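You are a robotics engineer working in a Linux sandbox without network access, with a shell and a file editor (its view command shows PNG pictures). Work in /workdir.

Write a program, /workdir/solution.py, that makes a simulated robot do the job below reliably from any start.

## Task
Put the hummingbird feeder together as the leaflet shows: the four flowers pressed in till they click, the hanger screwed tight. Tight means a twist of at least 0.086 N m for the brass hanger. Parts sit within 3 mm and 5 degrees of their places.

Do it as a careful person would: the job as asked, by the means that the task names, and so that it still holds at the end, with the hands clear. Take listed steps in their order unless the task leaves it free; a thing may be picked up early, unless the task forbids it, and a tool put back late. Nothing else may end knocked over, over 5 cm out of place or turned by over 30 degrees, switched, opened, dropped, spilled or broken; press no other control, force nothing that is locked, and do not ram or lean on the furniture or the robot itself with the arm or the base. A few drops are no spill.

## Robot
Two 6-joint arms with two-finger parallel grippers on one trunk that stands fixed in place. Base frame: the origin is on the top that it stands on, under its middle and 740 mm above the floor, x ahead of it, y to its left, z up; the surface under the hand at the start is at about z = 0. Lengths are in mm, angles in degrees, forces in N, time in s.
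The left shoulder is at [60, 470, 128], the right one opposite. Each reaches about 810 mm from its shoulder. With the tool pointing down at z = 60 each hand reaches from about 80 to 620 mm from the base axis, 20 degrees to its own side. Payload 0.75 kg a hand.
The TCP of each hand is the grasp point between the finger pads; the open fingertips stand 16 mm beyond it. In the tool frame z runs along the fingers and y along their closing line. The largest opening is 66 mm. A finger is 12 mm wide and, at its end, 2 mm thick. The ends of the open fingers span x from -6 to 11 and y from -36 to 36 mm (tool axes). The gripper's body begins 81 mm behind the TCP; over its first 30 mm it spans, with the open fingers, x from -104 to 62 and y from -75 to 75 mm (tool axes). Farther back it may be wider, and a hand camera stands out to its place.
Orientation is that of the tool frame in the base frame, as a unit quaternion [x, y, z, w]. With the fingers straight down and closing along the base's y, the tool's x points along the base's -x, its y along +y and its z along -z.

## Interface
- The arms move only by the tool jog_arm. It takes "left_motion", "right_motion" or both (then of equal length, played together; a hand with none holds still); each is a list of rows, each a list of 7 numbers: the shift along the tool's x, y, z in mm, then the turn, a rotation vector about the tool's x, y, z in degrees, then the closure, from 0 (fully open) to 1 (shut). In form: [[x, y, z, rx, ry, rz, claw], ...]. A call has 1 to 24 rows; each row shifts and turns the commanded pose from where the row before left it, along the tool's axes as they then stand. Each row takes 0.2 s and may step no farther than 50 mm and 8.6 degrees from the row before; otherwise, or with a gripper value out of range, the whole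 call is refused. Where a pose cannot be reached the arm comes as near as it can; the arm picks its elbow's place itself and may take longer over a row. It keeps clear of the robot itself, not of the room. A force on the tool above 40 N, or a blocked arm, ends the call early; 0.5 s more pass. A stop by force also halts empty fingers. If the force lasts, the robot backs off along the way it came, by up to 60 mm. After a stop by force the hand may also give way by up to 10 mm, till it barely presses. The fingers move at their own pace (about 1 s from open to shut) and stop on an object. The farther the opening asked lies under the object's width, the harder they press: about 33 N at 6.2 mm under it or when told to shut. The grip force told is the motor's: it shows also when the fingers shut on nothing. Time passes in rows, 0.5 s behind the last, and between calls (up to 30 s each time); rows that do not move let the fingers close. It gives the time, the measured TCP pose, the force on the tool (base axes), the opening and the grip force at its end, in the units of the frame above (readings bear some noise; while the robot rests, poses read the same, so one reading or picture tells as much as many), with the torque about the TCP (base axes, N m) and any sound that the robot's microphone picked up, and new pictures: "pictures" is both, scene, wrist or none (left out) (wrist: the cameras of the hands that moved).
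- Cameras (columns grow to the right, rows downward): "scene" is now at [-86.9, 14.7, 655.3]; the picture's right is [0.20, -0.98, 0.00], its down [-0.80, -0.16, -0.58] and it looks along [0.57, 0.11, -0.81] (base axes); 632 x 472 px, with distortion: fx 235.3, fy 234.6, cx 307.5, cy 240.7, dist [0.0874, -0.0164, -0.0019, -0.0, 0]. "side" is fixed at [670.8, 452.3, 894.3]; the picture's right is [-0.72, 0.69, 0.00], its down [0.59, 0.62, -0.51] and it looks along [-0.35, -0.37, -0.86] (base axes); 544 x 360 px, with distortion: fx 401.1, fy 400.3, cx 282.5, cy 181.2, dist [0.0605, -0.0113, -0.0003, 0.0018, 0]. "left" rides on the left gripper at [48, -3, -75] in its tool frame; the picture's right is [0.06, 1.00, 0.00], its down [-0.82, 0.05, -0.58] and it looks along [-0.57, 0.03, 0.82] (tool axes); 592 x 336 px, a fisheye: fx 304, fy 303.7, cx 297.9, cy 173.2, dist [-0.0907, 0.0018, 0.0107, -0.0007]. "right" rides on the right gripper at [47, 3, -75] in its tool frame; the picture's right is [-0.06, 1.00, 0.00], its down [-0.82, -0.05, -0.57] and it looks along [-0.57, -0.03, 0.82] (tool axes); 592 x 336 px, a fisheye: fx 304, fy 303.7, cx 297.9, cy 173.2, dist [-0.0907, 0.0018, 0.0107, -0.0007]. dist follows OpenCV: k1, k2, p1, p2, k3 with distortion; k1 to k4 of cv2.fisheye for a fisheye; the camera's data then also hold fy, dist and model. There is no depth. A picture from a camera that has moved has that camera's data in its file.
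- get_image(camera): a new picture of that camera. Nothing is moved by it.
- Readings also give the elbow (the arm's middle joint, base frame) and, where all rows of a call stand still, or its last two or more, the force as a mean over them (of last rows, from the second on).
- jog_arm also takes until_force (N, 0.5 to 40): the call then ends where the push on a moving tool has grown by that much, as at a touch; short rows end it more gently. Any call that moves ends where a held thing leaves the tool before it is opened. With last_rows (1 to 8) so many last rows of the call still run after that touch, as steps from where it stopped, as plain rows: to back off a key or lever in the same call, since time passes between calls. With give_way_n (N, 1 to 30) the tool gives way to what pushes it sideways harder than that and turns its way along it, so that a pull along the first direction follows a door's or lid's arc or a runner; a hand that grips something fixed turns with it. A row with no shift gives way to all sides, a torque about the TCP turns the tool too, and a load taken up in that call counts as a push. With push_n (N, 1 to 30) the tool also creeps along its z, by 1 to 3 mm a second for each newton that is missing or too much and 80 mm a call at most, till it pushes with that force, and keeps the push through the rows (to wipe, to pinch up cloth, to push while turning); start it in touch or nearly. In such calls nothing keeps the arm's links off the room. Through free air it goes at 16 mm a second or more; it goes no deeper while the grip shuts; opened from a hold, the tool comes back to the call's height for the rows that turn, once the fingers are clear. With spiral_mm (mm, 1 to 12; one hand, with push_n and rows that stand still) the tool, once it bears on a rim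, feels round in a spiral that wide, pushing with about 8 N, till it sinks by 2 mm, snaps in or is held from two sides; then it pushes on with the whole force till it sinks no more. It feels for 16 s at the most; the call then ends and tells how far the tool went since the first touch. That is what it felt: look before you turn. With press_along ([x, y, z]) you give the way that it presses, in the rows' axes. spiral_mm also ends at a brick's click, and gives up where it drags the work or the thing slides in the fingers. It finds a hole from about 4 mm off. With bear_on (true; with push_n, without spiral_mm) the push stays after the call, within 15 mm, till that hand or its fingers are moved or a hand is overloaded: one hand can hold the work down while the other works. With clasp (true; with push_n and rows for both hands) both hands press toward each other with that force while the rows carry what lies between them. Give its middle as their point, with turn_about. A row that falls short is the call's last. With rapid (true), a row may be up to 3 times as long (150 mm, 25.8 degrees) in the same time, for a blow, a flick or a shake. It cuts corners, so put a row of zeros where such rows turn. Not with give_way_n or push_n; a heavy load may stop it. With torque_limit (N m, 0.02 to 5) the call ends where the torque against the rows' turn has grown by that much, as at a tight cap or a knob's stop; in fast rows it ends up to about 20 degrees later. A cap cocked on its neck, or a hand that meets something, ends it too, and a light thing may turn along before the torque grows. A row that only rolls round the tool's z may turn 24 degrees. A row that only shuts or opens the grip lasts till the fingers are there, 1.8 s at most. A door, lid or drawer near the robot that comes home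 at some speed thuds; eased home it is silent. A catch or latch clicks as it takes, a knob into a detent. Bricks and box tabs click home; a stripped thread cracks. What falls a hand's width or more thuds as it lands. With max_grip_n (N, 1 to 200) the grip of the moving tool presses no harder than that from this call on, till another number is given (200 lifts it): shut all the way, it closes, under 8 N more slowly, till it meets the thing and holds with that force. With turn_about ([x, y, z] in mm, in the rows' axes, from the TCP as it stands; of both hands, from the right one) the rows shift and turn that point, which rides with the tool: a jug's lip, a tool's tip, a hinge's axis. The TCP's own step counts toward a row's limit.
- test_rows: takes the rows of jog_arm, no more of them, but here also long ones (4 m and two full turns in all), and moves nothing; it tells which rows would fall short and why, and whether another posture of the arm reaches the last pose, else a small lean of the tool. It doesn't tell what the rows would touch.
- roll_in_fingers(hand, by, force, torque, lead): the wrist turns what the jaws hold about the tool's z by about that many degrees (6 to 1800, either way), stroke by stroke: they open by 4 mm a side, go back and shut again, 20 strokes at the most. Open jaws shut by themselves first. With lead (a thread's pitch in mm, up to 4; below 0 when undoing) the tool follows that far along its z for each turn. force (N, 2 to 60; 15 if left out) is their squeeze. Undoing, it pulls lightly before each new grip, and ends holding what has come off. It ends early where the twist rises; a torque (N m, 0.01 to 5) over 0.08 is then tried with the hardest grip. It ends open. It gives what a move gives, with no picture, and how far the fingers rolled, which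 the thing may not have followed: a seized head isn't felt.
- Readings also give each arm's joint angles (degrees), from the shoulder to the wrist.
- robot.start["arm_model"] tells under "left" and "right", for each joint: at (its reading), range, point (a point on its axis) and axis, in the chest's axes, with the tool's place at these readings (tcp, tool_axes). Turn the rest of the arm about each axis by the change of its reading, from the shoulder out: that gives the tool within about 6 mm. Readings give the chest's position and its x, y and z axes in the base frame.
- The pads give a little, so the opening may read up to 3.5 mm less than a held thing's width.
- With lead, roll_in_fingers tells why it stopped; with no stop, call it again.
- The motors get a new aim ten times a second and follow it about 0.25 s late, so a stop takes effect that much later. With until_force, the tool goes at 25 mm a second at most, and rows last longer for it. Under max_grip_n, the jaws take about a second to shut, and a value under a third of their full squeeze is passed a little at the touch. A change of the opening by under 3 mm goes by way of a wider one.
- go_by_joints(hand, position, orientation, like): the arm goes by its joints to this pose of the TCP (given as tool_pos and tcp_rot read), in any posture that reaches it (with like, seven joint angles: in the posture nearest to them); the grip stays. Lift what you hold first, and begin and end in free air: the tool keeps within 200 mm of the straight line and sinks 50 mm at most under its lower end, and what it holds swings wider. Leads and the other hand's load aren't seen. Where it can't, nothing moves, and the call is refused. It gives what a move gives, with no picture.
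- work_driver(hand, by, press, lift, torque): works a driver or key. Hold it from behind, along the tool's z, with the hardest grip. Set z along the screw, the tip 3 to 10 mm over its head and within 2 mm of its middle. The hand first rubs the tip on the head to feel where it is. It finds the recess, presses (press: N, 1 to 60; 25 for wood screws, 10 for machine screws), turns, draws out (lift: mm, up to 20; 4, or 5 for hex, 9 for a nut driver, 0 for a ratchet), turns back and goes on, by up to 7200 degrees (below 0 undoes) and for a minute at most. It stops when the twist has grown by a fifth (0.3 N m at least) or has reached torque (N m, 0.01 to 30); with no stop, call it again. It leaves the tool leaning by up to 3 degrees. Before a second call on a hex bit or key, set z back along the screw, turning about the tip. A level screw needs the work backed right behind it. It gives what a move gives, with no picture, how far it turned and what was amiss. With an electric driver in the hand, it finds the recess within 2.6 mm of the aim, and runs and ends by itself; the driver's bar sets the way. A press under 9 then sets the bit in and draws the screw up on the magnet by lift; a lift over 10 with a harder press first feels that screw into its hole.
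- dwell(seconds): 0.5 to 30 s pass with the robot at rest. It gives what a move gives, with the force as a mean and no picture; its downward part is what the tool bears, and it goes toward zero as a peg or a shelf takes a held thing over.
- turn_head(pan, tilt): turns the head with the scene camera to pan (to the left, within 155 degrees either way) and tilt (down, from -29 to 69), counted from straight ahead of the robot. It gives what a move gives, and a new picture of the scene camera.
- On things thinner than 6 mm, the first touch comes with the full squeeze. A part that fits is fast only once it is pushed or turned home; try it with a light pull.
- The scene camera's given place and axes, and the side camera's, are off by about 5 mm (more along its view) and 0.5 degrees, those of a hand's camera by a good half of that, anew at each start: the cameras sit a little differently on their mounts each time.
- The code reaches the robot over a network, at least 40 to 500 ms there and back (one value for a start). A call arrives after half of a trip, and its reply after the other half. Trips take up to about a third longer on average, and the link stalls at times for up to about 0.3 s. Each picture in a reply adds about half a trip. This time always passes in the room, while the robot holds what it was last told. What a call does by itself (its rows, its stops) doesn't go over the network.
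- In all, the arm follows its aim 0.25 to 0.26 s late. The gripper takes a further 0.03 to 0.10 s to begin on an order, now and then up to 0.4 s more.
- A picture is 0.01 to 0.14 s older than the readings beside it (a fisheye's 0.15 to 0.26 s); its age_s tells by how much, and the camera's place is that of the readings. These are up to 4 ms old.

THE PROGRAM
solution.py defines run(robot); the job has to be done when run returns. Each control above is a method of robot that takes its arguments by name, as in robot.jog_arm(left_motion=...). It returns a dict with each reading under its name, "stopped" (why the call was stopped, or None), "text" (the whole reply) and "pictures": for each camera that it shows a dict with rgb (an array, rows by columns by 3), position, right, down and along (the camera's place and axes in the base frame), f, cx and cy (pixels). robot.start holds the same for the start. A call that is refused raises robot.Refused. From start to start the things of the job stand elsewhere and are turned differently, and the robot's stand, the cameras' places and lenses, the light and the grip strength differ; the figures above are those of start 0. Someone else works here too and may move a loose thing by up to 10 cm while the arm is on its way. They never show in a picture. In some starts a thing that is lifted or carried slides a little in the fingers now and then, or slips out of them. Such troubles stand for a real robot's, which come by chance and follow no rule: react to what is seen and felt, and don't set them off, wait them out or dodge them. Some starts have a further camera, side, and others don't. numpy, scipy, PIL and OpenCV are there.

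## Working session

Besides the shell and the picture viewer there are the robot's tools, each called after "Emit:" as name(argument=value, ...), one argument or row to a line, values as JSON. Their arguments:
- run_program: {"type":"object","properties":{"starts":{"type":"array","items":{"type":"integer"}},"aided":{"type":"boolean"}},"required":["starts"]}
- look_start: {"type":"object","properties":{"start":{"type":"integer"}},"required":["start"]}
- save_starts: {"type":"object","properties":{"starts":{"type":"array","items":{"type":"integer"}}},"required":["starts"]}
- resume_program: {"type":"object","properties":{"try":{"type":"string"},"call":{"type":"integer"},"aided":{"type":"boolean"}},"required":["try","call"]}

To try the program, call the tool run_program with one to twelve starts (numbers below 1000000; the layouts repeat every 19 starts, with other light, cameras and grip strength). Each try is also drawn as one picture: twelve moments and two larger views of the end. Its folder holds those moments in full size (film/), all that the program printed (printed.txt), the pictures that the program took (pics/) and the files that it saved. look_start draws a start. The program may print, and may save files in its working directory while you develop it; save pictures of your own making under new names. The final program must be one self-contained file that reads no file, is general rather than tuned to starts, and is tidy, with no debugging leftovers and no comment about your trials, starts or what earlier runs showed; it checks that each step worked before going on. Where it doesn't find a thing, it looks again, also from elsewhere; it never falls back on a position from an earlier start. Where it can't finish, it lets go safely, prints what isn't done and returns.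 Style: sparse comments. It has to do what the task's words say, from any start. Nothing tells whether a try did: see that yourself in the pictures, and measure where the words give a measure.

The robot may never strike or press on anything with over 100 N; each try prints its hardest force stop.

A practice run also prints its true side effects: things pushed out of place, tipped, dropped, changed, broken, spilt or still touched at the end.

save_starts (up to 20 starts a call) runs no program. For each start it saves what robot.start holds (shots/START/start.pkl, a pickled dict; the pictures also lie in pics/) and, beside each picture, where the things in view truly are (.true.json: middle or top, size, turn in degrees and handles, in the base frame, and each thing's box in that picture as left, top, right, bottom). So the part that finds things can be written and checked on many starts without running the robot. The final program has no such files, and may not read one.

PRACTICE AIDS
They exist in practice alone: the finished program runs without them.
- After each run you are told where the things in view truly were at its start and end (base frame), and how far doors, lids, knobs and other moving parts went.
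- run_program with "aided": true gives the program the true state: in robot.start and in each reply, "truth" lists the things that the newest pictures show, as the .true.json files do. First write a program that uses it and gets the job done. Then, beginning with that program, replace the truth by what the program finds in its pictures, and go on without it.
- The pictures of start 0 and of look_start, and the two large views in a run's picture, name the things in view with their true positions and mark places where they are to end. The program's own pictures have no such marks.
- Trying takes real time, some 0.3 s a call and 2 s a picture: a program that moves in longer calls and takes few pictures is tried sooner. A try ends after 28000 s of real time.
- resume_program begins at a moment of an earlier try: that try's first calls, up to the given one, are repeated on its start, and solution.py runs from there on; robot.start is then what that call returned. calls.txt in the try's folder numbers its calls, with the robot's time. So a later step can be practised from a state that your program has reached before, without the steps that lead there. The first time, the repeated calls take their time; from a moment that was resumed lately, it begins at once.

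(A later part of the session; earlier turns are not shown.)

```bash
cd /workdir && ls && diff -r src old/src_022; cmp solution.py old/solution_022.py && echo same; wc -l solution.py; cat build.sh mk.sh
```

```text
__pycache__
an1.py
build.sh
dev.py
e1.py
e2.py
exp
kin.py
lg.py
mk.sh
mock.py
mont.py
obs.pkl
old
pics
plot.py
runs
shots
show.py
shp.py
sk.sh
solution.py
src
start0
sub.py
summ.py
t1.py
t10.py
t11.py
t12.py
t13.py
t14.py
t15.py
t16.py
t17.py
t18.py
t19.py
t2.py
t20.py
t21.py
t22.py
t23.py
t24.py
t25.py
t26.py
t27.py
t28.py
t29.py
t3.py
t30.py
t31.py
t32.py
t33.py
t34.py
t35.py
t36.py
t37.py
t38.py
t39.py
t4.py
t40.py
t41.py
t42.py
t43.py
t44.py
t45.py
t46.py
t47.py
t48.py
t49.py
t5.py
t50.py
t51.py
t52.py
t53.py
t54.py
t6.py
t7.py
t8.py
t9.py
v
diff -r src/g_job.py old/src_022/g_job.py
117,118c117
<         slid = arm.grip is RING and norm(arm.in_hand(RING.height * UP) - RING.pinch) > 10
<         target, hand, final = planner.plan(thing, seats, self.present_hold(arm), regrasp=slid or self.misses > 1)[2:]
---
>         target, hand, final = planner.plan(thing, seats, self.present_hold(arm), regrasp=self.misses > 1)[2:]
197,200c196,198
<         view, shape, by_ring = self.room.isolate(view, thing), thing.kind.shape, arm.grip is RING
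<         options = dict(tilt=10, spin=FIXED if by_ring else 10)
<         found = fit(view, shape, arm.pose * arm.in_hand, **options)
<         if found.share < (0.25 if by_ring else 0.75) or found.count < 8:
---
>         view, shape = self.room.isolate(view, thing), thing.kind.shape
>         found = fit(view, shape, arm.pose * arm.in_hand, tilt=10, spin=FIXED if arm.grip is RING else 10)
>         if not found.good(0.75) and arm.grip is not RING:
202d199
<             moves = (range(-15, 21, 5), 0) if by_ring else ([0, 7, 14], [0, -15, 15, -35, 35, -60, 60])
204,205c201,202
<                        for slide, pivot in zip(*combinations(*moves))]
<             found = max(found, search(view, shape, guesses, 8, keep=8, **options), key=Fit.merit)
---
>                        for slide, pivot in zip(*combinations([0, 7], [0, -15, 15, -35, 35, -60, 60]))]
>             found = max(found, search(view, shape, guesses, 8, keep=6, tilt=10, spin=10), key=Fit.merit)
same
1824 solution.py
#!/bin/bash
# usage: build.sh [extra files]
cat src/[a-z]_*.py "$@" > solution.py; python3 -m py_compile solution.py && wc -l solution.py
#!/bin/bash
# mk.sh slip shoves starts... : two mock processes, output in v/mock_a.txt, v/mock_b.txt
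export OMP_NUM_THREADS=1 OPENBLAS_NUM_THREADS=1; s=$1; h=$2; shift 2; a=(); b=(); i=0
for n in "$@"; do if (( i++ % 2 )); then b+=($n); else a+=($n); fi; done
python3 -u mock.py $s $h ${a[@]} > v/mock_a.txt 2>&1 &
sleep 1; python3 -u mock.py $s $h ${b[@]} > v/mock_b.txt 2>&1; wait
```

```bash
cd /workdir && cat src/g_job.py
```

```text
# ---------------------------------------------------------------- the job

HOVER, DIP = 5.0, 6.5
TIGHT = 0.16


def reconcile(thing, base, sights, tilt):
    """The poses of a part and of the feeder's base from (view's number, view, part, fit), less each view's error."""
    centre = thing.pose.p
    spread = ([4] * 3 + [np.radians(tilt)] * 3 + [30, 30, 0.2, 0.002, 0.002, 1]
              + [0.01, 0.01, 1.5, 0.007, 0.007, 0.001] + [2.1, 2.1, 1.5, 0.007, 0.007, 0.01])
    H, g = np.diag(1 / np.square(spread)), np.zeros(24)
    for k, view, part, found in sights:
        middle = Pose(part.shape.middle)
        guess = part.pose * middle
        J = np.zeros((6, 24))
        for first in (0 if part is thing else 6, 12 + 6 * k):
            J[:, first:first + 6] = np.eye(6)
            J[:3, first + 3:first + 6] = np.cross(np.eye(3), guess.p - centre).T
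        weighted = J.T @ np.linalg.inv(found.spread(view))
        H += weighted @ J
        g += weighted @ guess.error_to(found.pose * middle)
    steps = np.linalg.solve(H, g).reshape(4, 6)
    return [Pose(centre + step[:3], exp(step[3:])) * part.pose.shifted(-centre)
            for part, step in zip((thing, base), steps)]


def squeezed(grip, in_hand):
    """How a part lies in the hand once the pads have centred it."""
    R = swing(in_hand.axis, in_hand.axis * [1, 0, 1]) @ in_hand.R
    if grip is RING:
        R = swing(R[:, 1], EY * np.sign(R[1, 1])) @ R
    return Pose(in_hand(grip.height * UP) * [1, 0, 1] - grip.height * R[:, 2], R)


class Job:
    def __init__(self, robot):
        self.robot = robot
        self.arms = []
        self.arms += [Arm(robot, side, self.arms) for side in ('left', 'right')]
        self.room = Room(self.arms)
        self.finder, self.planner = Finder(robot, self.room), Planner(self.room)
        self.calibrated = False
        self.setbacks = self.misses = self.doubts = 0
        self.twists = []

    def remaining(self):
        return [kind for kind in STEPS for _ in range(kind.count - len(self.room.fitted(kind)))]

    def spare_clicks(self):
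        """Flowers that have clicked and not popped out again, less those counted as fitted."""
        return sum(arm.clicks for arm in self.arms) - len(self.room.fitted(FLOWER))

    def run(self):
        rounds = 0
        while self.remaining() and self.setbacks < 12 and rounds < 70:
            rounds += 1
            self.planner.daring = min(3 * self.setbacks, 15)
            self.finder.viewpoint = VIEWPOINTS[max(self.setbacks - 1, 0) % len(VIEWPOINTS)]
            if self.attempt(self.advance, self.remaining()[0]):
                self.doubt_flowers()
            else:
                self.setbacks += 1
                self.finder.fallen = True
                for arm in self.arms:
                    self.attempt(self.recover, arm)
        for arm in self.arms:
            if arm.held and not self.attempt(self.put_aside, arm):
                self.attempt(self.lower_and_let_go, arm)
            self.attempt(self.room.park, arm)
        undone = [kind.name for kind in self.remaining()] + ["a flower's click"] * -self.spare_clicks()
        print('Not done: ' + ', '.join(undone) if undone else 'The feeder is put together.')

    def doubt_flowers(self):
        """While a click is lacking, the flowers count as loose in turn, the latest first, and are pushed again."""
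        flowers = self.room.fitted(FLOWER)
        if self.spare_clicks() >= 0:
            self.doubts = 0
        elif self.doubts < 2 * len(flowers):
            print('A click is lacking.')
            flower = flowers[0 if self.doubts else -1]
            self.room.feeder.remove(flower)
            self.room.loose.append(flower)
            self.doubts += 1

    def attempt(self, action, *arguments):
        try:
            action(*arguments)
            return True
        except (Setback, self.robot.Refused, ValueError, cv2.error) as setback:
            print('Setback:', setback)
            return False

    def advance(self, kind):
        """Looks round, then moves one thing: a part toward its seat, or the basin to where both arms reach it."""
        room, planner = self.room, self.planner
        if not self.calibrated:
            self.finder.calibrate()
            self.calibrated = True
        self.finder.survey(kind)
        arm = next((arm for arm in self.arms if arm.held), None)
        thing = arm.held if arm else self.choose(kind)
        seats = [Pose(planner.basin_spot(thing)[0])] if thing.kind is BASIN else room.seats(thing.kind)
        if not arm:
            costs, hands = planner.ways(thing, thing.pose)
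            if room.started(thing):
                return self.make_fast(thing, costs, hands)
            k, hold = planner.plan(thing, seats, costs)[:2]
            arm = self.arms[k]
            self.reach_for(arm, thing, thing.kind.holds[hold][0], hands[k, hold])
            self.close_on(arm, thing)
            arm.held, self.misses = thing, 0
            self.lift(arm)
        self.check_hold(arm, arm.look())
        slid = arm.grip is RING and norm(arm.in_hand(RING.height * UP) - RING.pinch) > 10
        target, hand, final = planner.plan(thing, seats, self.present_hold(arm), regrasp=slid or self.misses > 1)[2:]
        if final and thing.kind is not BASIN:
            self.mount(arm, target, hand)
        else:
            self.set_down(arm, target, hand)

    def choose(self, kind):
        room, basin = self.room, self.room.feeder[0]
        between_arms = np.mean([arm.home.p for arm in self.arms], axis=0) - 80 * EX
        parts = sorted((thing for thing in room.loose if thing.kind is kind),
                       key=lambda thing: norm(thing.pose.p - between_arms))
        for part in parts:
            if room.started(part) or room.on_feeder(part) and self.planner.can_take(part):
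                return part
        _, lack, present_lack = self.planner.basin_spot(basin)
        pressing = lack < 10 or kind is CUP or self.setbacks > 1
        if kind is not HANGER and present_lack > lack + (12 if pressing else 40) and self.planner.can_take(basin):
            return basin
        within_reach = list(filter(self.planner.can_take, parts))
        if not within_reach:
            for part in parts:
                self.finder.forget(part)
            raise Setback(f'no {kind.name} is ' + ('within reach' if parts else 'to be seen'))
        return within_reach[self.setbacks // 3 % len(within_reach)]

    # Taking and leaving

    def reach_for(self, arm, thing, grip, hand):
        self.room.park(self.room.partner(arm))
        arm.opening = self.planner.opening(grip)
        self.room.travel(arm, hand.backed(60))
        arm.grip = grip
        for back in (22, 0):
            hand = self.retarget(arm, thing, hand)
            arm.line(hand.backed(back))
        if grip is not FINGERTIPS:
            arm.settle(self.retarget(arm, thing, hand, may_hide=True), 1.3)

    def retarget(self, arm, thing, hand, may_hide=False):
        """Looks at the thing again, and gives the hand's pose for where it is now. Up close the fingers may hide it."""
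        if thing.kind is HANGER and self.room.started(thing):
            self.follow_feeder(arm, thing)
            return hand_on(RING, thing.pose, hand.R)
        view, z = self.room.isolate(arm.look(), thing), thing.pose.p[2]
        heights = self.room.supports(thing.pose.p, 15) if thing.kind is HANGER and not stance(thing.pose) else []
        propped = z > 19 or min(abs(thing.pose.tilt - tilt) for tilt in thing.kind.tilts) > 6
        fits = [locate(view, thing, 25, (height - z) * UP, slack=(15, 15, 6), tilt=5 if propped else 1.5, yaw=8)
                for height in [height for height in heights if abs(height - z) < 20] or [z]]
        found = max(fits, key=lambda found: found.share)
        if not (found.good(0.5) or found.good(0.4, 100)) or norm((found.pose.p - thing.pose.p) * LEVEL) > 22:
            if may_hide:
                return hand
            self.finder.forget(thing)
            raise Setback(f'the {thing.kind.name} is not where it was')
        pose, spin = turned_right(view, thing.kind, found).pose, 0
        if stance(pose) % 180 and stance(thing.pose) % 180:
            spin = heading(pose.axis) - heading(thing.pose.axis)
        elif arm.grip.yaw is not None:
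            spin = wrap(heading(pose.R[:, 1]) + arm.grip.yaw - heading(hand.R[:, 1]), 180)
        self.room.place(thing, upright(pose.p, pose.yaw) if thing.kind is BASIN else pose)
        return hand_on(arm.grip, pose, turn(UP, spin) @ hand.R)

    def close_on(self, arm, thing):
        arm.open(0)
        arm.in_hand = squeezed(arm.grip, arm.pose.inv() * thing.pose)
        if abs(arm.width - arm.grip.width + 0.5) > 3.5:
            self.finder.forget(thing)
            raise Setback(f'the {thing.kind.name} is not properly gripped')

    def lift(self, arm):
        part = arm.pose * arm.in_hand
        on_rod = norm((part.p - self.room.feeder[0].pose.p) * LEVEL) < 10 and arm.held.kind is not BASIN
        arm.line(arm.pose.shifted(max(20, on_rod * (arm.held.kind.mouth + 10 - part.p[2])) * UP))

    def check_hold(self, arm, view):
        """Sees how the thing lies in the fingers; it may have slid or swung."""
        thing = arm.held
        if not arm.holding:
            raise Setback(f'the {thing.kind.name} has left the fingers')
        view, shape, by_ring = self.room.isolate(view, thing), thing.kind.shape, arm.grip is RING
        options = dict(tilt=10, spin=FIXED if by_ring else 10)
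        found = fit(view, shape, arm.pose * arm.in_hand, **options)
        if found.share < (0.25 if by_ring else 0.75) or found.count < 8:
            pinch = Pose(arm.grip.pinch)
            moves = (range(-15, 21, 5), 0) if by_ring else ([0, 7, 14], [0, -15, 15, -35, 35, -60, 60])
            guesses = [arm.pose * pinch * Pose(slide * UP, turn(EY, pivot)) * pinch.inv() * arm.in_hand
                       for slide, pivot in zip(*combinations(*moves))]
            found = max(found, search(view, shape, guesses, 8, keep=8, **options), key=Fit.merit)
        if found.good(0.5, 15):
            arm.in_hand = arm.pose.inv() * found.pose
        self.room.place(thing, arm.pose * arm.in_hand)
        return found

    def present_hold(self, arm):
        """Costs by arm and hold that leave only the one nearest to how the thing is held."""
        axis, holds = arm.in_hand.axis, arm.held.kind.holds
        lean = np.degrees(np.arctan2(-axis[0], -axis[2]))
        off = [abs(wrap(lean - other)) + 1000 * (grip is not arm.grip) for grip, other in holds]
        costs = np.full((2, len(holds)), np.inf)
        costs[self.arms.index(arm), np.argmin(off)] = 0
        return costs

    def carrying_to(self, arm, target, hand):
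        """The pose near that hand which has the held thing at the target's point and along its axis."""
        part = hand * arm.in_hand
        part = Pose(target.p, swing(part.axis, target.axis) @ part.R)
        if arm.held.kind is COVER:
            # The leaflet has the ports in line with the basin's spokes.
            part = Pose(part.p, turn(UP, wrap(self.room.feeder[0].pose.yaw - part.yaw, 30)) @ part.R)
        return part * arm.in_hand.inv()

    def set_down(self, arm, target, hand):
        thing = arm.held
        self.room.travel(arm, self.carrying_to(arm, target.shifted(20 * UP), hand))
        self.check_hold(arm, arm.look())
        arm.line(self.carrying_to(arm, target.shifted(6 * UP), arm.pose), 7)
        arm.line(self.carrying_to(arm, target.shifted(-2 * UP), arm.pose), 3, learn=False)
        rest = arm.pose * arm.in_hand
        self.room.place(thing, Pose(rest.p * LEVEL + target.p * UP, swing(rest.axis, target.axis) @ rest.R))
        self.let_go(arm)
        self.finder.forget(thing)

    def let_go(self, arm):
        arm.held = None
        if arm.opening == 0:
            arm.press(2)
        arm.open(max(arm.grip.opening, min(arm.width + 10, OPENING) * (arm.opening == 0)))
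        arm.grip = None
        arm.line(arm.chain.within_reach(arm.pose.backed(45)), 8)

    def recover(self, arm):
        """Brings the hand into free air after a setback, still holding what it carries."""
        thing = arm.held
        if thing:
            self.room.place(thing, arm.pose * arm.in_hand)
            if not self.room.started(thing):
                if arm.holding:
                    return self.lift(arm)
                self.room.place(thing, upright(thing.pose.p * LEVEL, thing.pose.yaw))
                self.finder.forget(thing)
        if arm.grip:
            self.let_go(arm)

    def put_aside(self, arm):
        kind = arm.held.kind
        spots = [kind.resting(spot, tilt, yaw) for spot in self.planner.free_spots(arm.held)
                 for tilt in kind.tilts[:2] for yaw in range(0, 360 if tilt else 1, 45)]
        spots = spots or [kind.resting(arm.pose.p * LEVEL, 0, 0)]
        self.set_down(arm, *self.planner.plan(arm.held, spots, self.present_hold(arm))[2:4])

    def lower_and_let_go(self, arm):
        drop = self.room.gaps(arm.pose, arm.balls(), arm.held).min()
        arm.line(arm.pose.shifted(-excess(drop) * UP), learn=False)
        self.let_go(arm)

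    # Putting together

    def watch(self, point, *arms):
        """Brings these hands' cameras to look on from the side."""
        for arm in arms:
            self.room.face(arm, point, 250, 30, self.finder.viewpoint[1])

    def measure(self, arm, thing):
        """Both hands' cameras tell where the thing is against the feeder."""
        room, base = self.room, self.room.base
        views = [arm.look(), room.partner(arm).look()]
        own = arm.held and self.check_hold(arm, views[0])
        tilt = FIXED if thing.kind is HANGER else 10
        sights = []
        for k, whole in enumerate(views):
            view, shift = room.isolate(whole, base), np.zeros(3)
            found = locate(view, base, 25, slack=6, tilt=1.5, spin=10)
            if found.good(0.5, 80):
                sights.append((k, view, base, found))
                shift = found.pose.p - base.pose.p
            for flower in (part for part in room.feeder if part.kind is FLOWER):
                view = room.isolate(whole, flower)
                found = fit(view, flower.shape, flower.pose.shifted(shift), slack=4, tilt=1.5, spin=5)
                if found.good(0.75, 30):
                    sights.append((k, view, flower, found))
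            view = room.isolate(whole, thing)
            found = own if own and not k else locate(view, thing, 8, shift, slack=6, tilt=tilt, spin=10)
            if found.good(0.4, 15):
                sights.append((k, view, thing, found))
        for subject in (base, thing):
            if not any(sight[2] is subject for sight in sights):
                if subject is not arm.held:
                    self.finder.forget(subject)
                raise Setback(f'the {subject.kind.name} is not to be seen')
        thing.pose, pose = reconcile(thing, base, sights, 5 * tilt)
        room.place(base, upright(pose.p * LEVEL + base.kind.seat * UP, pose.yaw))
        arm.in_hand = arm.pose.inv() * thing.pose

    def mount(self, arm, seat, hand):
        thing, base = arm.held, self.room.base
        kind, on_base = thing.kind, base.pose.inv() * seat
        depth = kind.mouth - kind.seat
        self.room.travel(arm, self.carrying_to(arm, seat.shifted((depth + 18) * UP), hand))
        self.watch(seat.p * LEVEL + (0.6 * kind.mouth + 10) * UP, self.room.partner(arm))
        self.misses += 1
        self.enter(arm, on_base.shifted(depth * UP))
        if kind is HANGER:
            return self.screw(arm, thing)
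        seat = base.pose * on_base
        arm.line(self.carrying_to(arm, seat.shifted(-UP), arm.pose), 5, learn=False)
        thing.pose = Pose(seat.p, (arm.pose * arm.in_hand).R)
        self.press_home(arm, thing)
        self.accept(arm, thing)

    def press_home(self, arm, thing):
        if thing.kind is not FLOWER:
            arm.press(7)
        for force in (9, 12, 15, 18):
            if thing.kind is FLOWER and self.spare_clicks() < 1:
                arm.press(force)
        self.let_go(arm)

    def enter(self, arm, mouth):
        """Lines the held part up over the mouth and dips it; after a miss it lifts and tries a little aside."""
        thing, base = arm.held, self.room.base
        for attempt in range(9):
            aside = turn(UP, 137.5 * attempt) @ EX * (0.4 + 0.15 * attempt) * (attempt > 1)
            self.line_up(arm, mouth.shifted(aside))
            before = arm.q
            part = arm.pose(arm.in_hand.p)
            arm.dip(part, part[2] - (base.pose * mouth).p[2] + DIP)
            self.measure(arm, thing)
            off = thing.pose.p - (base.pose * mouth).p
            if off[2] < -1.7 and norm(off[:2]) < 6:
                return
            arm.follow(np.array([np.r_[arm.q[0], before[1] - 0.1, arm.q[2:]]]) + arm.bias, learn=False)
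        raise Setback(f'the {thing.kind.name} does not go in')

    def line_up(self, arm, mouth):
        """Brings the held part a little above the mouth, onto the arc along which it will dip."""
        thing = arm.held
        for _ in range(6):
            self.measure(arm, thing)
            target, sinking = self.room.base.pose * mouth, arm.dip_per_degree(thing.pose.p)
            rise, height = sinking / sinking[2], thing.pose.p[2] - target.p[2]
            goal = self.carrying_to(arm, target.shifted(HOVER * rise), arm.pose)
            shift = target.p + height * rise - thing.pose.p
            if norm(shift) > 6 or abs(height - HOVER) > 4 or np.degrees(norm(arm.pose.error_to(goal)[3:])) > 2.2:
                if self.room.gaps(goal, hand_balls(arm.width), thing).min() < 0:
                    raise Setback(f'no room to line up the {thing.kind.name}')
                arm.line(goal, 6)
            elif norm(shift) > 0.7:
                arm.nudge(thing.pose.p, shift)
            if norm(shift) < 1.5 and abs(height - HOVER) < 4:
                return

    def accept(self, arm, thing):
        """Counts the part as fitted once it is seen in its place. For a flower the click tells more than the eye."""
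        room = self.room
        self.measure(arm, thing)
        off = min((thing.pose.p - seat.p for seat in room.seats(thing.kind)), key=norm)
        within = (2.5, 2.5, 5) if thing.kind is not FLOWER else (4, 7, 10) if self.spare_clicks() < 1 else 20
        if np.greater([norm(off[:2]), abs(off[2]), thing.pose.tilt], within).any():
            raise Setback(f'the {thing.kind.name} does not sit right')
        thing.pose = upright(thing.pose.p - off, thing.pose.yaw)
        if thing.kind is COVER:
            thing.shape = COVER_ON_BASIN
        room.loose.remove(thing)
        room.feeder.append(thing)
        self.setbacks = 0
        print(f'The {thing.kind.name} is in, seen {norm(off):.1f} mm from its place.')

    def make_fast(self, thing, costs, hands):
        """Goes on with a part that is in the feeder: screws the hanger, or pushes a flower with the fingertips."""
        hold = thing.kind.holds.index((thing.kind.grips[0], 0))
        k = np.argmin(costs[:, hold])
        if np.isinf(costs[k, hold]):
            raise Setback(f'the {thing.kind.name} is out of reach')
        arm, grip = self.arms[k], RING if thing.kind is HANGER else FINGERTIPS
        self.reach_for(arm, thing, grip, hand_on(grip, thing.pose, hands.R[k, hold]))
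        if thing.kind is HANGER:
            self.close_on(arm, thing)
            return self.screw(arm, thing)
        self.press_home(arm, thing)
        self.watch(thing.pose.p, self.room.partner(arm))
        self.accept(arm, thing)

    def screw(self, arm, hanger):
        """Half turns with regrips, pressing down so that the feeder does not turn along."""
        self.room.park(self.room.partner(arm))
        arm.held = None
        for _ in range(14):
            if self.stroke(arm, hanger):
                break
            arm.press(2)
            arm.open(50)
            arm.send([arm.aim - [0, 0, 0, 0, 0, 180]])
            self.follow_feeder(arm, hanger)
            arm.settle(hand_on(RING, hanger.pose, hand_turn(heading(arm.pose.R[:, 1]) - 90)), 1.3)
            self.close_on(arm, hanger)
        else:
            raise Setback('the hanger does not get tight')
        self.let_go(arm)
        self.follow_feeder(arm, hanger)
        self.watch(hanger.pose.p, arm, self.room.partner(arm))
        self.accept(arm, hanger)

    def follow_feeder(self, arm, hanger):
        """The feeder may slide while the hanger is turned; the hanger stays on its axis."""
        base = self.room.base
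        found = locate(self.room.isolate(arm.look(), base), base, 25, slack=(8, 8, 2), tilt=1, spin=FIXED)
        if found.good(0.5, 80):
            self.room.place(base, upright([*found.pose.p[:2], base.pose.p[2]], base.pose.yaw))
            hanger.pose = upright([*found.pose.p[:2], hanger.pose.p[2]], hanger.pose.yaw)

    def stroke(self, arm, hanger):
        """Turns the hanger about its own axis to the wrist's end; True once the twist shows that it is tight."""
        start, roll, done = arm.pose, arm.q[5], 0
        centre = Pose((start * arm.in_hand).p)
        while roll + done < 149:
            free = min(np.median(self.twists + [0.08] * 3), 0.14)
            seating = np.mean(self.twists[-2:] or 0) > free + 0.06
            step = min(6 if seating else 30, 150 - roll - done)
            angles = np.linspace(done, done + step, int(step / 7.6) + 2)[bool(done):]
            path = arm.chain.joints(centre * Pose(R=turn(UP, -angles)) * centre.inv() * start, roll + angles)
            arm.send([arm.pushing_aim(q, 16 if seating else 12) for q in path - arm.bias], wait=1)
            done, pose = done + step, arm.pose * arm.in_hand
            hanger.pose = upright([*pose.p[:2], np.clip(pose.p[2], HANGER.seat, HANGER.seat + 4)], pose.yaw)
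            if not arm.holding:
                raise Setback('the hanger has left the fingers')
            self.twists.append(arm.twist)
            if len(self.twists) > 3 and np.mean(self.twists[-3:]) > free + TIGHT:
                return True
        return False


def run(robot):
    Job(robot).run()
```

```bash
cd /workdir && cat src/d_arm.py src/f_plan.py | head -700
```

```text
# ---------------------------------------------------------------- arms

# By joint, in degrees: how far friction lets it trail its aim, how far it sags at full stretch, how far it may misread.
BAND = np.array([0.25, 0.14, 0.19, 0.05, 0.05, 0.23])
SAG = np.array([0.0, 1.55, 0.7, 0.3, 0.27, 0.0])
BIAS_SPREAD = np.array([1.2, 0.8, 0.8, 3.0, 2.0, 2.5])
STIFFNESS = np.array([43, 265, 227, 10.4, 37, 10.4]) * 1e3 * np.radians(1) ** 2
OPENING = 66.0
SIGHT = unit([-0.42, 0, 0.89])

# One finger in the tool frame, with y counted from its pad: the corners of its tip, then those of its root.
FINGER = np.array([[-1.2, 0, 16], [8.7, 0, 16], [8.7, 1.83, 16], [-1.2, 1.83, 16],
                   [-28.85, 7.7, -60], [17, 7.7, -40], [19.75, 26.65, -40], [-28.85, 26.65, -60]])
KNUCKLE = lathe((10.6, 4), (10.6, 29), n=24)[:, [0, 2, 1]] + [14, 0, -46]


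def hand_turn(yaw, lean=0.0):
    """Fingers down with the camera facing the way of yaw; lean swings the tips that way too."""
    return turn(UP, yaw) @ turn(EY, 180 - lean)


def both_fingers(points, width):
    return [(points + width / 2 * EY) * [1, side, 1] for side in (1, -1)]


def fingers(width):
    return Shape('dark', both_fingers(FINGER, width) + both_fingers(KNUCKLE, width))


def balls(points, radius):
    points = np.reshape(points, (-1, 3))
    return np.c_[points, np.full(len(points), radius)]


def hand_balls(*widths):
    """Balls (x, y, z, radius) that outline the hand at these openings."""
    edges = FINGER[:4] + np.reshape([0, 0.08, 0.17, 0.3, 0.5, 0.75, 1], (-1, 1, 1)) * (FINGER[4:] - FINGER[:4])
    body = [balls(lattice(np.linspace(-104, 62, 8), np.linspace(-75, 75, 7), -81), 10), balls([48, 0, -75], 27),
            balls(lattice(np.linspace(-104, 62, 4), np.linspace(-75, 75, 4), -125), 14), balls([0, 0, -190], 55)]
    return np.vstack(body + [balls(both_fingers(edges, width), 0) for width in widths]
                     + [balls(both_fingers(KNUCKLE.mean(axis=0), width), 16) for width in widths])


class Chain:
    """Nominal kinematics of one arm, with all joints at zero when it points straight up."""

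    def __init__(self, model, chest):
        points = np.array(model['point']) + chest
        self.shoulder = points[1]
        upper, fore = points[3] - points[1], points[5] - points[3]
        self.bend = angle(upper, UP) * np.sign(upper[:2] @ (upper + fore)[:2]) - model['at'][1]
        self.upper, self.fore, self.hand = norm(upper), norm(fore), norm(np.array(model['tcp']) + chest - points[5])
        self.low, self.high = np.delete(model['range'], 2, axis=0).T
        self.low[2] = self.bend + 3

    def frames(self, q):
        q = np.moveaxis(q, -1, 0)
        R1 = turn(UP, q[0])
        R3 = R1 @ turn(EY, q[1] + q[2])
        R5 = R3 @ turn(UP, q[3]) @ turn(EY, q[4])
        elbow = self.shoulder + self.upper * (R1 @ turn(EY, q[1] + self.bend))[..., 2]
        wrist = elbow + self.fore * R3[..., 2]
        axes = [UP, R1[..., 1], R1[..., 1], R3[..., 2], R5[..., 1], R5[..., 2]]
        points = [self.shoulder, self.shoulder, elbow, wrist, wrist, wrist]
        return Pose(wrist + self.hand * R5[..., 2], R5 @ turn(UP, q[5])), axes, points

    def pose(self, q):
        return self.frames(q)[0]

    def jacobian(self, q, point):
        _, axes, points = self.frames(q)
        return np.radians(np.c_[np.cross(axes, point - np.array(points)), axes].T)

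    def sag(self, q):
        pose, axes, points = self.frames(q)
        links = (points[1], points[2], 0.8, 2), (points[2], points[3], 0.9, 4), (points[3], pose.p, 0.9, 6)
        load = sum(mass * np.cross(axes, (root + end) / 2 - np.array(points))[:, 2] * (np.arange(6) < joints)
                   for root, end, mass, joints in links)
        return SAG * load / [1, 1160, 495, 90, 90, 1]

    def band(self, q):
        return BAND + 0.5 * abs(self.sag(q))

    def joints(self, pose, roll_near=0.0):
        """Joint angles for the pose; out of reach, those that point the stretched arm at it."""
        wrist = pose.p - self.hand * pose.axis - self.shoulder
        a, b, d = self.upper, self.fore, norm(wrist)
        swivel = heading(wrist)
        lift = angle(wrist, UP) - arccos((a * a + d * d - b * b) / (2 * a * d)) - self.bend
        elbow = arccos((d * d - a * a - b * b) / (2 * a * b)) + self.bend
        W = transpose(turn(UP, swivel) @ turn(EY, lift + elbow)) @ pose.R
        roll = roll_near + wrap(180 - heading(W[..., 2, :]) - roll_near)
        return np.stack([swivel, lift, elbow, heading(W[..., 2]), angle(W[..., 2], UP), roll], axis=-1)

    def allows(self, q, margin=0):
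        return ((q > self.low + margin) & (q < self.high - margin)).all(axis=-1)

    def strain(self, pose):
        """A cost that grows toward the arm's limits and is infinite beyond."""
        q = self.joints(pose)
        cost = ((q[..., 3] / 60) ** 2 + (q[..., 5] / 100) ** 2 + (excess(45, q[..., 4]) / 12) ** 2
                + (excess(self.bend + 45, q[..., 2]) / 10) ** 2)
        return np.where(self.allows(q, np.array([20, 4, 21, 55, 7, 15])) & (q[..., 4] > 15), cost, np.inf)

    def within_reach(self, pose):
        wrist = pose.p - self.hand * pose.axis - self.shoulder
        reach = np.sqrt(excess((self.upper + self.fore - 6) ** 2, wrist[..., 2] ** 2))
        return pose.shifted(-unit(wrist * LEVEL) * excess(norm(wrist * LEVEL), reach)[..., None])


class Arm:
    """One arm. q is what its joints read, aim what they were told, and bias how far they truly lie from q."""

    def __init__(self, robot, side, both):
        self.robot, self.side, self.both = robot, side, both
        self.chain = Chain(robot.start['arm_model'][side], np.array(robot.start['chest position']))
        self.home = Pose(self.chain.shoulder + [240, 0, 100], hand_turn(0))
        self.bias, self.trim, self.play = np.zeros((3, 6))
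        self.opening, self.clicks = OPENING, 0
        self.held = self.grip = self.in_hand = None
        self.read(robot.start)
        self.aim, self.in_step = self.q + self.chain.sag(self.q), False
        self.told_mount = self.mount = self.chain.pose(self.q).inv() * View(robot.start['pictures'][side]).pose

    def read(self, reply):
        tool = Pose(reply[self.side + '_tool_pos'], Rotation.from_quat(reply[self.side + '_tcp_rot']).as_matrix())
        self.q = self.chain.joints(tool)
        self.width = reply[self.side + '_grip_width']
        self.twist = -tool.axis @ reply[self.side + '_torque']

    def take(self, reply):
        heard = str(reply.get('heard'))
        self.clicks += heard.count('snap') - heard.count('pop')
        for arm in self.both:
            arm.read(reply)

    @property
    def pose(self):
        return self.chain.pose(self.q + self.bias)

    @property
    def holding(self):
        return self.opening == 0 and self.width > max(2, self.grip.width - 12)

    def balls(self):
        """The outline of the hand and what it holds, in the tool frame."""
        load = [balls(self.in_hand(lathe(*self.held.kind.outline, n=16)), 0)] if self.held else []
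        return np.vstack([hand_balls(max(self.width, self.opening))] + load)

    def rows_to(self, aim):
        rolls = np.array_equal(aim[:5], self.aim[:5])
        for n in range(1, 200):
            poses = self.chain.pose(np.linspace(self.aim, aim, n + 1))
            steps = poses[:-1].inv() * poses[1:]
            turns = np.degrees(log(steps.R))
            if norm(steps.p).max() < 42 and norm(turns).max() < (20 if rolls else 8):
                return np.c_[steps.p, turns].round(4).tolist()

    def send(self, aims, wait=2):
        """Runs the command through these joint angles, then lets some rows pass."""
        rows = []
        for aim in aims:
            rows += self.rows_to(aim)
            self.play, self.aim = self.within_band(self.play + aim - self.aim, aim), aim
        rows = [row + [1 - self.opening / OPENING] for row in rows + [[0] * 6] * wait]
        for first in range(0, len(rows), 24):
            reply = self.robot.jog_arm(**{self.side + '_motion': rows[first:first + 24]})
            self.take(reply)
            if reply['stopped'] or 'out of reach' in reply['text']:
                self.aim = self.q + self.chain.sag(self.q) * ('now the measured one' not in reply['text'])
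                self.in_step = False
                raise Setback(f"the {self.side} arm stopped: {reply['stopped'] or 'out of reach'}")

    def within_band(self, play, q):
        return np.clip(play, -self.chain.band(q), self.chain.band(q))

    def resting_aim(self, q):
        return q + self.trim + self.chain.sag(q)

    def follow(self, path, wait=2, learn=True):
        """Leads the joints along the path, ahead of their friction and sag."""
        aims, play, last = [], self.play, self.q
        for q in path - self.bias:
            moved = abs(q - last) > 0.04
            play, last = np.where(moved, self.chain.band(q) * np.sign(q - last), play), np.where(moved, q, last)
            aims.append(self.resting_aim(q) + play)
        self.send(aims, wait)
        if learn:
            self.trim = self.trim + 0.5 * np.clip(path[-1] - self.bias - self.q, -0.8, 0.8)

    def line(self, pose, step=10, wait=2, learn=True):
        error = self.pose.error_to(pose)
        n = int(max(norm(error[:3]) / step, np.degrees(norm(error[3:])) / 5)) + 1
        path = self.chain.joints(self.pose.moved(np.linspace(0, error, n + 1)[1:]), self.q[5])
        if not self.chain.allows(path - self.bias).all() or abs(path[-1, 3] - self.q[3]) > 120:
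            raise Setback(f'the {self.side} arm cannot reach')
        self.follow(path, wait, learn)

    def settle(self, pose, within):
        for leniency in (1, 1, 1.4, 1.8, 2.2, 2.6):
            error = self.pose.error_to(pose)
            if norm(error[:3]) < within * leniency and np.degrees(norm(error[3:])) < 2 * leniency:
                break
            self.line(pose)

    def turn_joints(self, change, rows=1):
        """Turns only these joints, so that the others stay stuck where they are."""
        slack = (self.chain.band(self.aim) * np.sign(change) - self.play) * (change != 0)
        self.send(np.linspace(self.aim + slack, self.aim + slack + change, rows + 1)[1:])

    def nudge(self, point, shift):
        """Shifts a point that rides with the hand sideways by the two light wrist joints, which stick least."""
        goal, local = point + shift, self.pose.inv()(point)
        for _ in range(3):
            point = self.pose(local)
            if norm((goal - point)[:2]) < 0.3:
                break
            J = self.chain.jacobian(self.q + self.bias, point)[:2, 3:5]
            self.turn_joints(np.r_[0, 0, 0, np.linalg.solve(J.T @ J + 0.1 * np.eye(2), J.T @ (goal - point)[:2]), 0])

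    def dip_per_degree(self, point):
        return self.chain.jacobian(self.q + self.bias, point)[:3, 1]

    def dip(self, point, depth):
        self.turn_joints(np.r_[0, -depth / self.dip_per_degree(point)[2], 0, 0, 0, 0], rows=4)

    def pushing_aim(self, q, force):
        """The aim that makes the hand at q press straight down with that force."""
        return self.resting_aim(q) - force * self.chain.jacobian(q, self.chain.pose(q).p)[2] / STIFFNESS

    def press(self, force):
        self.send(np.linspace(self.aim, self.pushing_aim(self.q, force), 4)[1:], wait=1)

    def open(self, width):
        self.opening = width
        self.send([], wait=1)

    def go_home_by_joints(self):
        """Also makes the command known again after a stop."""
        aim = self.chain.joints(self.home)
        self.take(self.robot.go_by_joints(hand=self.side, position=self.home.p.tolist(),
                                          orientation=Rotation.from_matrix(self.home.R).as_quat().tolist(),
                                          like=np.insert(aim, 2, 0).tolist()))
        self.aim, self.trim, self.in_step = aim, np.zeros(6), True
        self.play = self.within_band(aim - self.resting_aim(self.q), aim)

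    def look(self):
        view = View(self.robot.get_image(camera=self.side)['pictures'][self.side])
        view.q, view.pose = self.q, self.pose * self.mount
        return view.without([(fingers(self.width), self.pose)])

    def find_fingers(self):
        """Sets the camera's place on the hand by where it sees the open fingers."""
        view = View(self.robot.get_image(camera=self.side)['pictures'][self.side])
        view.pose = self.told_mount
        view.hidden[:] = 255
        view.hidden[:215, 90:-90] = view.hidden[:300, 200:-200] = 0
        found = fit(view, fingers(self.width), Pose(), reach=24, slack=3, tilt=0.3, spin=0.3)
        if found.good():
            self.mount = found.pose.inv() * self.told_mount


class Calibration:
    """Learns both arms' joint biases from their views of big parts that stand on the table."""

    def __init__(self, arms):
        self.arms, self.places, self.sights = arms, [], []
        for arm in arms:
            arm.bias = np.zeros(6)

    def add(self, thing, sights):
        """Takes (arm, view, fit) triples of one moment; False if they contradict the earlier ones and are left out."""
        seen, kept = sights[0][2].pose, len(self.sights)
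        if thing.place is None or norm((seen.p - thing.pose.p)[:2]) > 25:
            thing.place = len(self.places)
            self.places.append(np.array([*seen.p[:2], seen.yaw]))
        middle = Pose(thing.shape.middle)
        for arm, view, found in sights:
            weight = np.linalg.inv(found.spread(view) + np.diag(np.square([0.5] * 3 + [0.003] * 3)))
            in_hand = arm.mount * view.pose.inv() * found.pose * middle
            self.sights.append((arm, view.q, in_hand, middle, weight, thing.place))
        agreed = self.solve() < 250
        if not agreed:
            del self.sights[kept:]
            self.solve()
        for arm, view, _ in sights:
            view.pose = arm.chain.pose(view.q + arm.bias) * arm.mount
        return agreed

    def pose(self, place):
        return upright([*self.places[place][:2], 0], self.places[place][2])

    def solve(self):
        """Gives the worst view's squared misfit."""
        n = 12 + 3 * len(self.places)
        for _ in range(5):
            H, g, worst = np.diag(np.r_[np.tile(BIAS_SPREAD, 2) ** -2.0, np.full(n - 12, 1e-6)]), np.zeros(n), 0
            g[:12] = -H[:12, :12] @ np.concatenate([arm.bias for arm in self.arms])
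            for arm, q, in_hand, middle, weight, place in self.sights:
                seen = arm.chain.pose(q + arm.bias) * in_hand
                error = seen.error_to(self.pose(place) * middle)
                J = np.zeros((6, n))
                first = 6 * self.arms.index(arm)
                J[:, first:first + 6] = arm.chain.jacobian(q + arm.bias, seen.p)
                J[[0, 1, 5], 12 + 3 * place + np.arange(3)] = -1, -1, -np.radians(1)
                misfit = error @ weight @ error
                weighted = J.T @ weight / np.sqrt(1 + misfit / 20)
                H, g, worst = H + weighted @ J, g + weighted @ error, max(worst, misfit)
            step = np.linalg.solve(H, g)
            for k, arm in enumerate(self.arms):
                arm.bias = arm.bias + step[6 * k:6 * k + 6]
            self.places = [place + move for place, move in zip(self.places, step[12:].reshape(-1, 3))]
        return worst


# ---------------------------------------------------------------- planning

REGRASP = 16


def hand_on(grip, pose, R):
    """The hand, turned by R, that has the part at this pose in that grip."""
    return Pose(pose(grip.height * UP) - R @ np.array(grip.pinch, float), R)


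def stance(pose):
    return 0 if pose.tilt < 10 else 180 if pose.tilt > 170 else pose.tilt


class Planner:
    """Chooses the arm, the hold and, where no hold suits both ends, a place on the table to regrasp at."""

    def __init__(self, room):
        self.room = room
        self.daring = 0
        self.random = np.random.default_rng(0)

    def opening(self, grip):
        return grip.opening - (grip.opening - grip.width) * self.daring / 35

    def ways(self, thing, pose, placing=False, back=60):
        """By arm and hold: the cost of the easiest hand that has the thing at this pose, and that hand."""
        kind, tilt = thing.kind, stance(pose)
        if tilt % 180:
            # As a last resort the hand may be rolled about a lying part's axis.
            sides, rolls = combinations([1, -1], 0 if placing else np.arange(-20, 21, 5))
            yaws, tilts = heading(pose.axis) + 90 + 90 * sides, tilt * sides
        else:
            yaws, tilts, rolls = pose.yaw + np.arange(0, 360, 15), np.full(24, tilt), np.zeros(24)
        leans = wrap(np.array([[lean] for _, lean in kind.holds]) + tilts)
        R = turn(pose.axis, rolls) @ hand_turn(yaws, leans)
        hands = Pose([hand_on(grip, pose, turns).p for (grip, _), turns in zip(kind.holds, R)], R)
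        chains = [arm.chain for arm in self.room.arms]
        costs = np.array([(chain.strain(hands) + chain.strain(hands.backed(back))) / 2 for chain in chains])
        costs += np.where(abs(leans) < 60, (leans / 14) ** 2 + 20 * np.sqrt(abs(rolls)), np.inf)
        costs += self.daring * self.random.random(costs.shape)
        for grip in kind.grips:
            rows = np.array([[other is grip] for other, _ in kind.holds])
            if grip.yaw is not None and not placing and (grip is RING or not tilt):
                costs[:, rows & (abs(wrap(yaws - heading(pose.R[:, 1]) + 90 - grip.yaw, 180)) > 14)] = np.inf
            rows = rows & np.isfinite(costs).any(axis=0)
            if rows.any():
                gaps = self.room.gaps(hands[rows], hand_balls(self.opening(grip), grip.width), thing)
                costs[:, rows] += np.where((gaps[:, 0] > -1.5) & (gaps[:, 1:].min(axis=1) > -self.daring / 3),
                                           12 * np.exp(-excess(gaps[:, 1:]) / 5).sum(axis=1) + grip.cost, np.inf)
        return costs.min(axis=2), hands[np.arange(len(leans)), costs.argmin(axis=2)]

    def can_take(self, thing):
        return np.isfinite(self.ways(thing, thing.pose)[0].min())

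    def free_spots(self, thing):
        """A few well spread places with room for the thing and a leaning hand."""
        spots = lattice(range(190, 480, 20), range(-340, 341, 20), 0)
        gaps = self.room.gaps(Pose(spots), balls(-100 * UP, thing.kind.radius), thing)[:, 1:].min(axis=1)
        score = np.where(gaps > 25, np.minimum(gaps, 110) - 0.1 * norm(spots - thing.pose.p), -np.inf)
        for _ in range(5):
            if np.isfinite(score.max()):
                spot = spots[np.argmax(score)]
                score[norm(spots - spot) < 130] = -np.inf
                yield spot

    def stages(self, thing):
        """Poses to let go of it in, each with the costs of putting it there and of taking it up again."""
        kind = thing.kind
        for spot in self.free_spots(thing):
            for tilt in kind.tilts[:2]:
                for yaw in range(0, 360, 30) if tilt else [0]:
                    again = self.ways(thing, kind.resting(spot, tilt, yaw), placing=True)[0]
                    # A part that rests on its side also settles there when let go a little beyond level.
                    for release in (tilt, 100) if 0 < tilt < 90 else [tilt]:
                        pose = kind.resting(spot, release, yaw)
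                        yield (pose, *self.ways(thing, pose, placing=True), again + 20 * (kind is FLOWER and not tilt))

    def plan(self, thing, seats, start, regrasp=False):
        """Given the costs at the start: the arm, the hold, the next pose, its hand, and whether that is a seat."""
        kind = thing.kind
        too_steep = np.where([abs(lean) > kind.max_lean for _, lean in kind.holds], np.inf, 0)
        targets = []
        for seat in seats:
            costs, hands = self.ways(thing, seat, placing=True, back=kind.mouth - kind.seat + 35)
            targets.append((seat, costs + too_steep, hands))
        onward = np.array([costs for _, costs, _ in targets])
        if regrasp or (start + onward).min() > REGRASP:
            stages = list(self.stages(thing))
            targets += [stage[:3] for stage in stages]
            direct = onward
            put, take = (np.reshape([stage[k] for stage in stages], (-1, *start.shape)) for k in (1, 3))
            for _ in range(3):
                rest = REGRASP + (take + onward.min(axis=0)).min(axis=(1, 2), initial=np.inf)
                onward = np.concatenate([direct, put + rest[:, None, None]])
            onward[:len(seats)] += 1000 * regrasp
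        total = start + onward
        if np.isinf(total.min()):
            raise Setback(f'no way to handle the {kind.name}')
        target, arm, hold = np.unravel_index(np.argmin(total), total.shape)
        return arm, hold, targets[target][0], targets[target][2][arm, hold], target < len(seats)

    def basin_spot(self, basin):
        """The free place for the basin that both arms reach best, and how far it and the present one fall short."""
        spots = np.vstack([lattice(range(140, 480, 10), range(-250, 251, 10), 0), basin.pose.p * LEVEL])
        gaps = self.room.gaps(Pose(spots), balls(-200 * UP, BASIN.radius), basin)[:, 1:].min(axis=1)
        left, right = (norm((spots - arm.chain.shoulder) * LEVEL) for arm in self.room.arms)
        lack = excess(right, 505) + 0.7 * excess(left, 525) + 2 * excess(215, norm(spots)) + 100 * (gaps < -5)
        best = np.argmin(np.where(gaps > 12, lack + 0.3 * excess(35, gaps) + 0.05 * (left + right), np.inf))
        return spots[best], lack[best], lack[-1]
```

```bash
cd /workdir && ./build.sh && python t38.py; timeout 560 ./mk.sh 0.002 1 0 1 2 3; tail -n 12 v/mock_a.txt v/mock_b.txt
```

```text
1827 solution.py
Counter({110: 61, 120: 3})
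==> v/mock_a.txt <==
   grasp right flower [-0.86 -0.22  1.33] lean 5 world 5 q [39. 45. 59.  0. 70.  3.]
The flower is in, seen 0.2 mm from its place.
   grasp right flower [-1.1 -0.2  0.4] lean 0 world 0 q [ 34.  -9. 141.   0.  47.  14.]
The flower is in, seen 0.1 mm from its place.
   SHOVE ant guard cup
Setback: the ant guard cup is not where it was
   grasp left ant guard cup [-0.03 -0.31  1.07] lean 1 world 1 q [-21.   8. 122.   6.  47.  10.]
The ant guard cup is in, seen 0.1 mm from its place.
   grasp right hanger [-0.88  0.01  2.12] lean 0 world 0 q [ 30.  12. 104.   0.  63. -20.]
The hanger is in, seen 0.4 mm from its place.
The feeder is put together.
== end 2 on 8 turned 1631 clock 709 calls 315 pics 152 real 57 bias err 0.4

==> v/mock_b.txt <==
   put basin tilt 1 low 0.1 [222.47 -28.53   0.  ]
   grasp right flower [-0.19  0.12  1.23] lean 0 world 0 q [ 66.  -0. 132.   1.  48.  -4.]
The flower is in, seen 0.1 mm from its place.
   grasp right flower [-0.99  0.25  0.88] lean -15 world 15 q [  50.   52.   47.  -13.   75. -109.]
   SLIDE
The flower is in, seen 0.2 mm from its place.
   grasp left ant guard cup [-1.83  1.28  2.49] lean 0 world 0 q [-66.  17. 111.   1.  55.  11.]
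The ant guard cup is in, seen 0.0 mm from its place.
   grasp right hanger [-2.14  0.24  0.4 ] lean 0 world 0 q [ 38.  44.  53.   1.  84. -12.]
The hanger is in, seen 0.2 mm from its place.
The feeder is put together.
== end 3 on 8 turned 1628 clock 647 calls 287 pics 133 real 44 bias err 0.34
```

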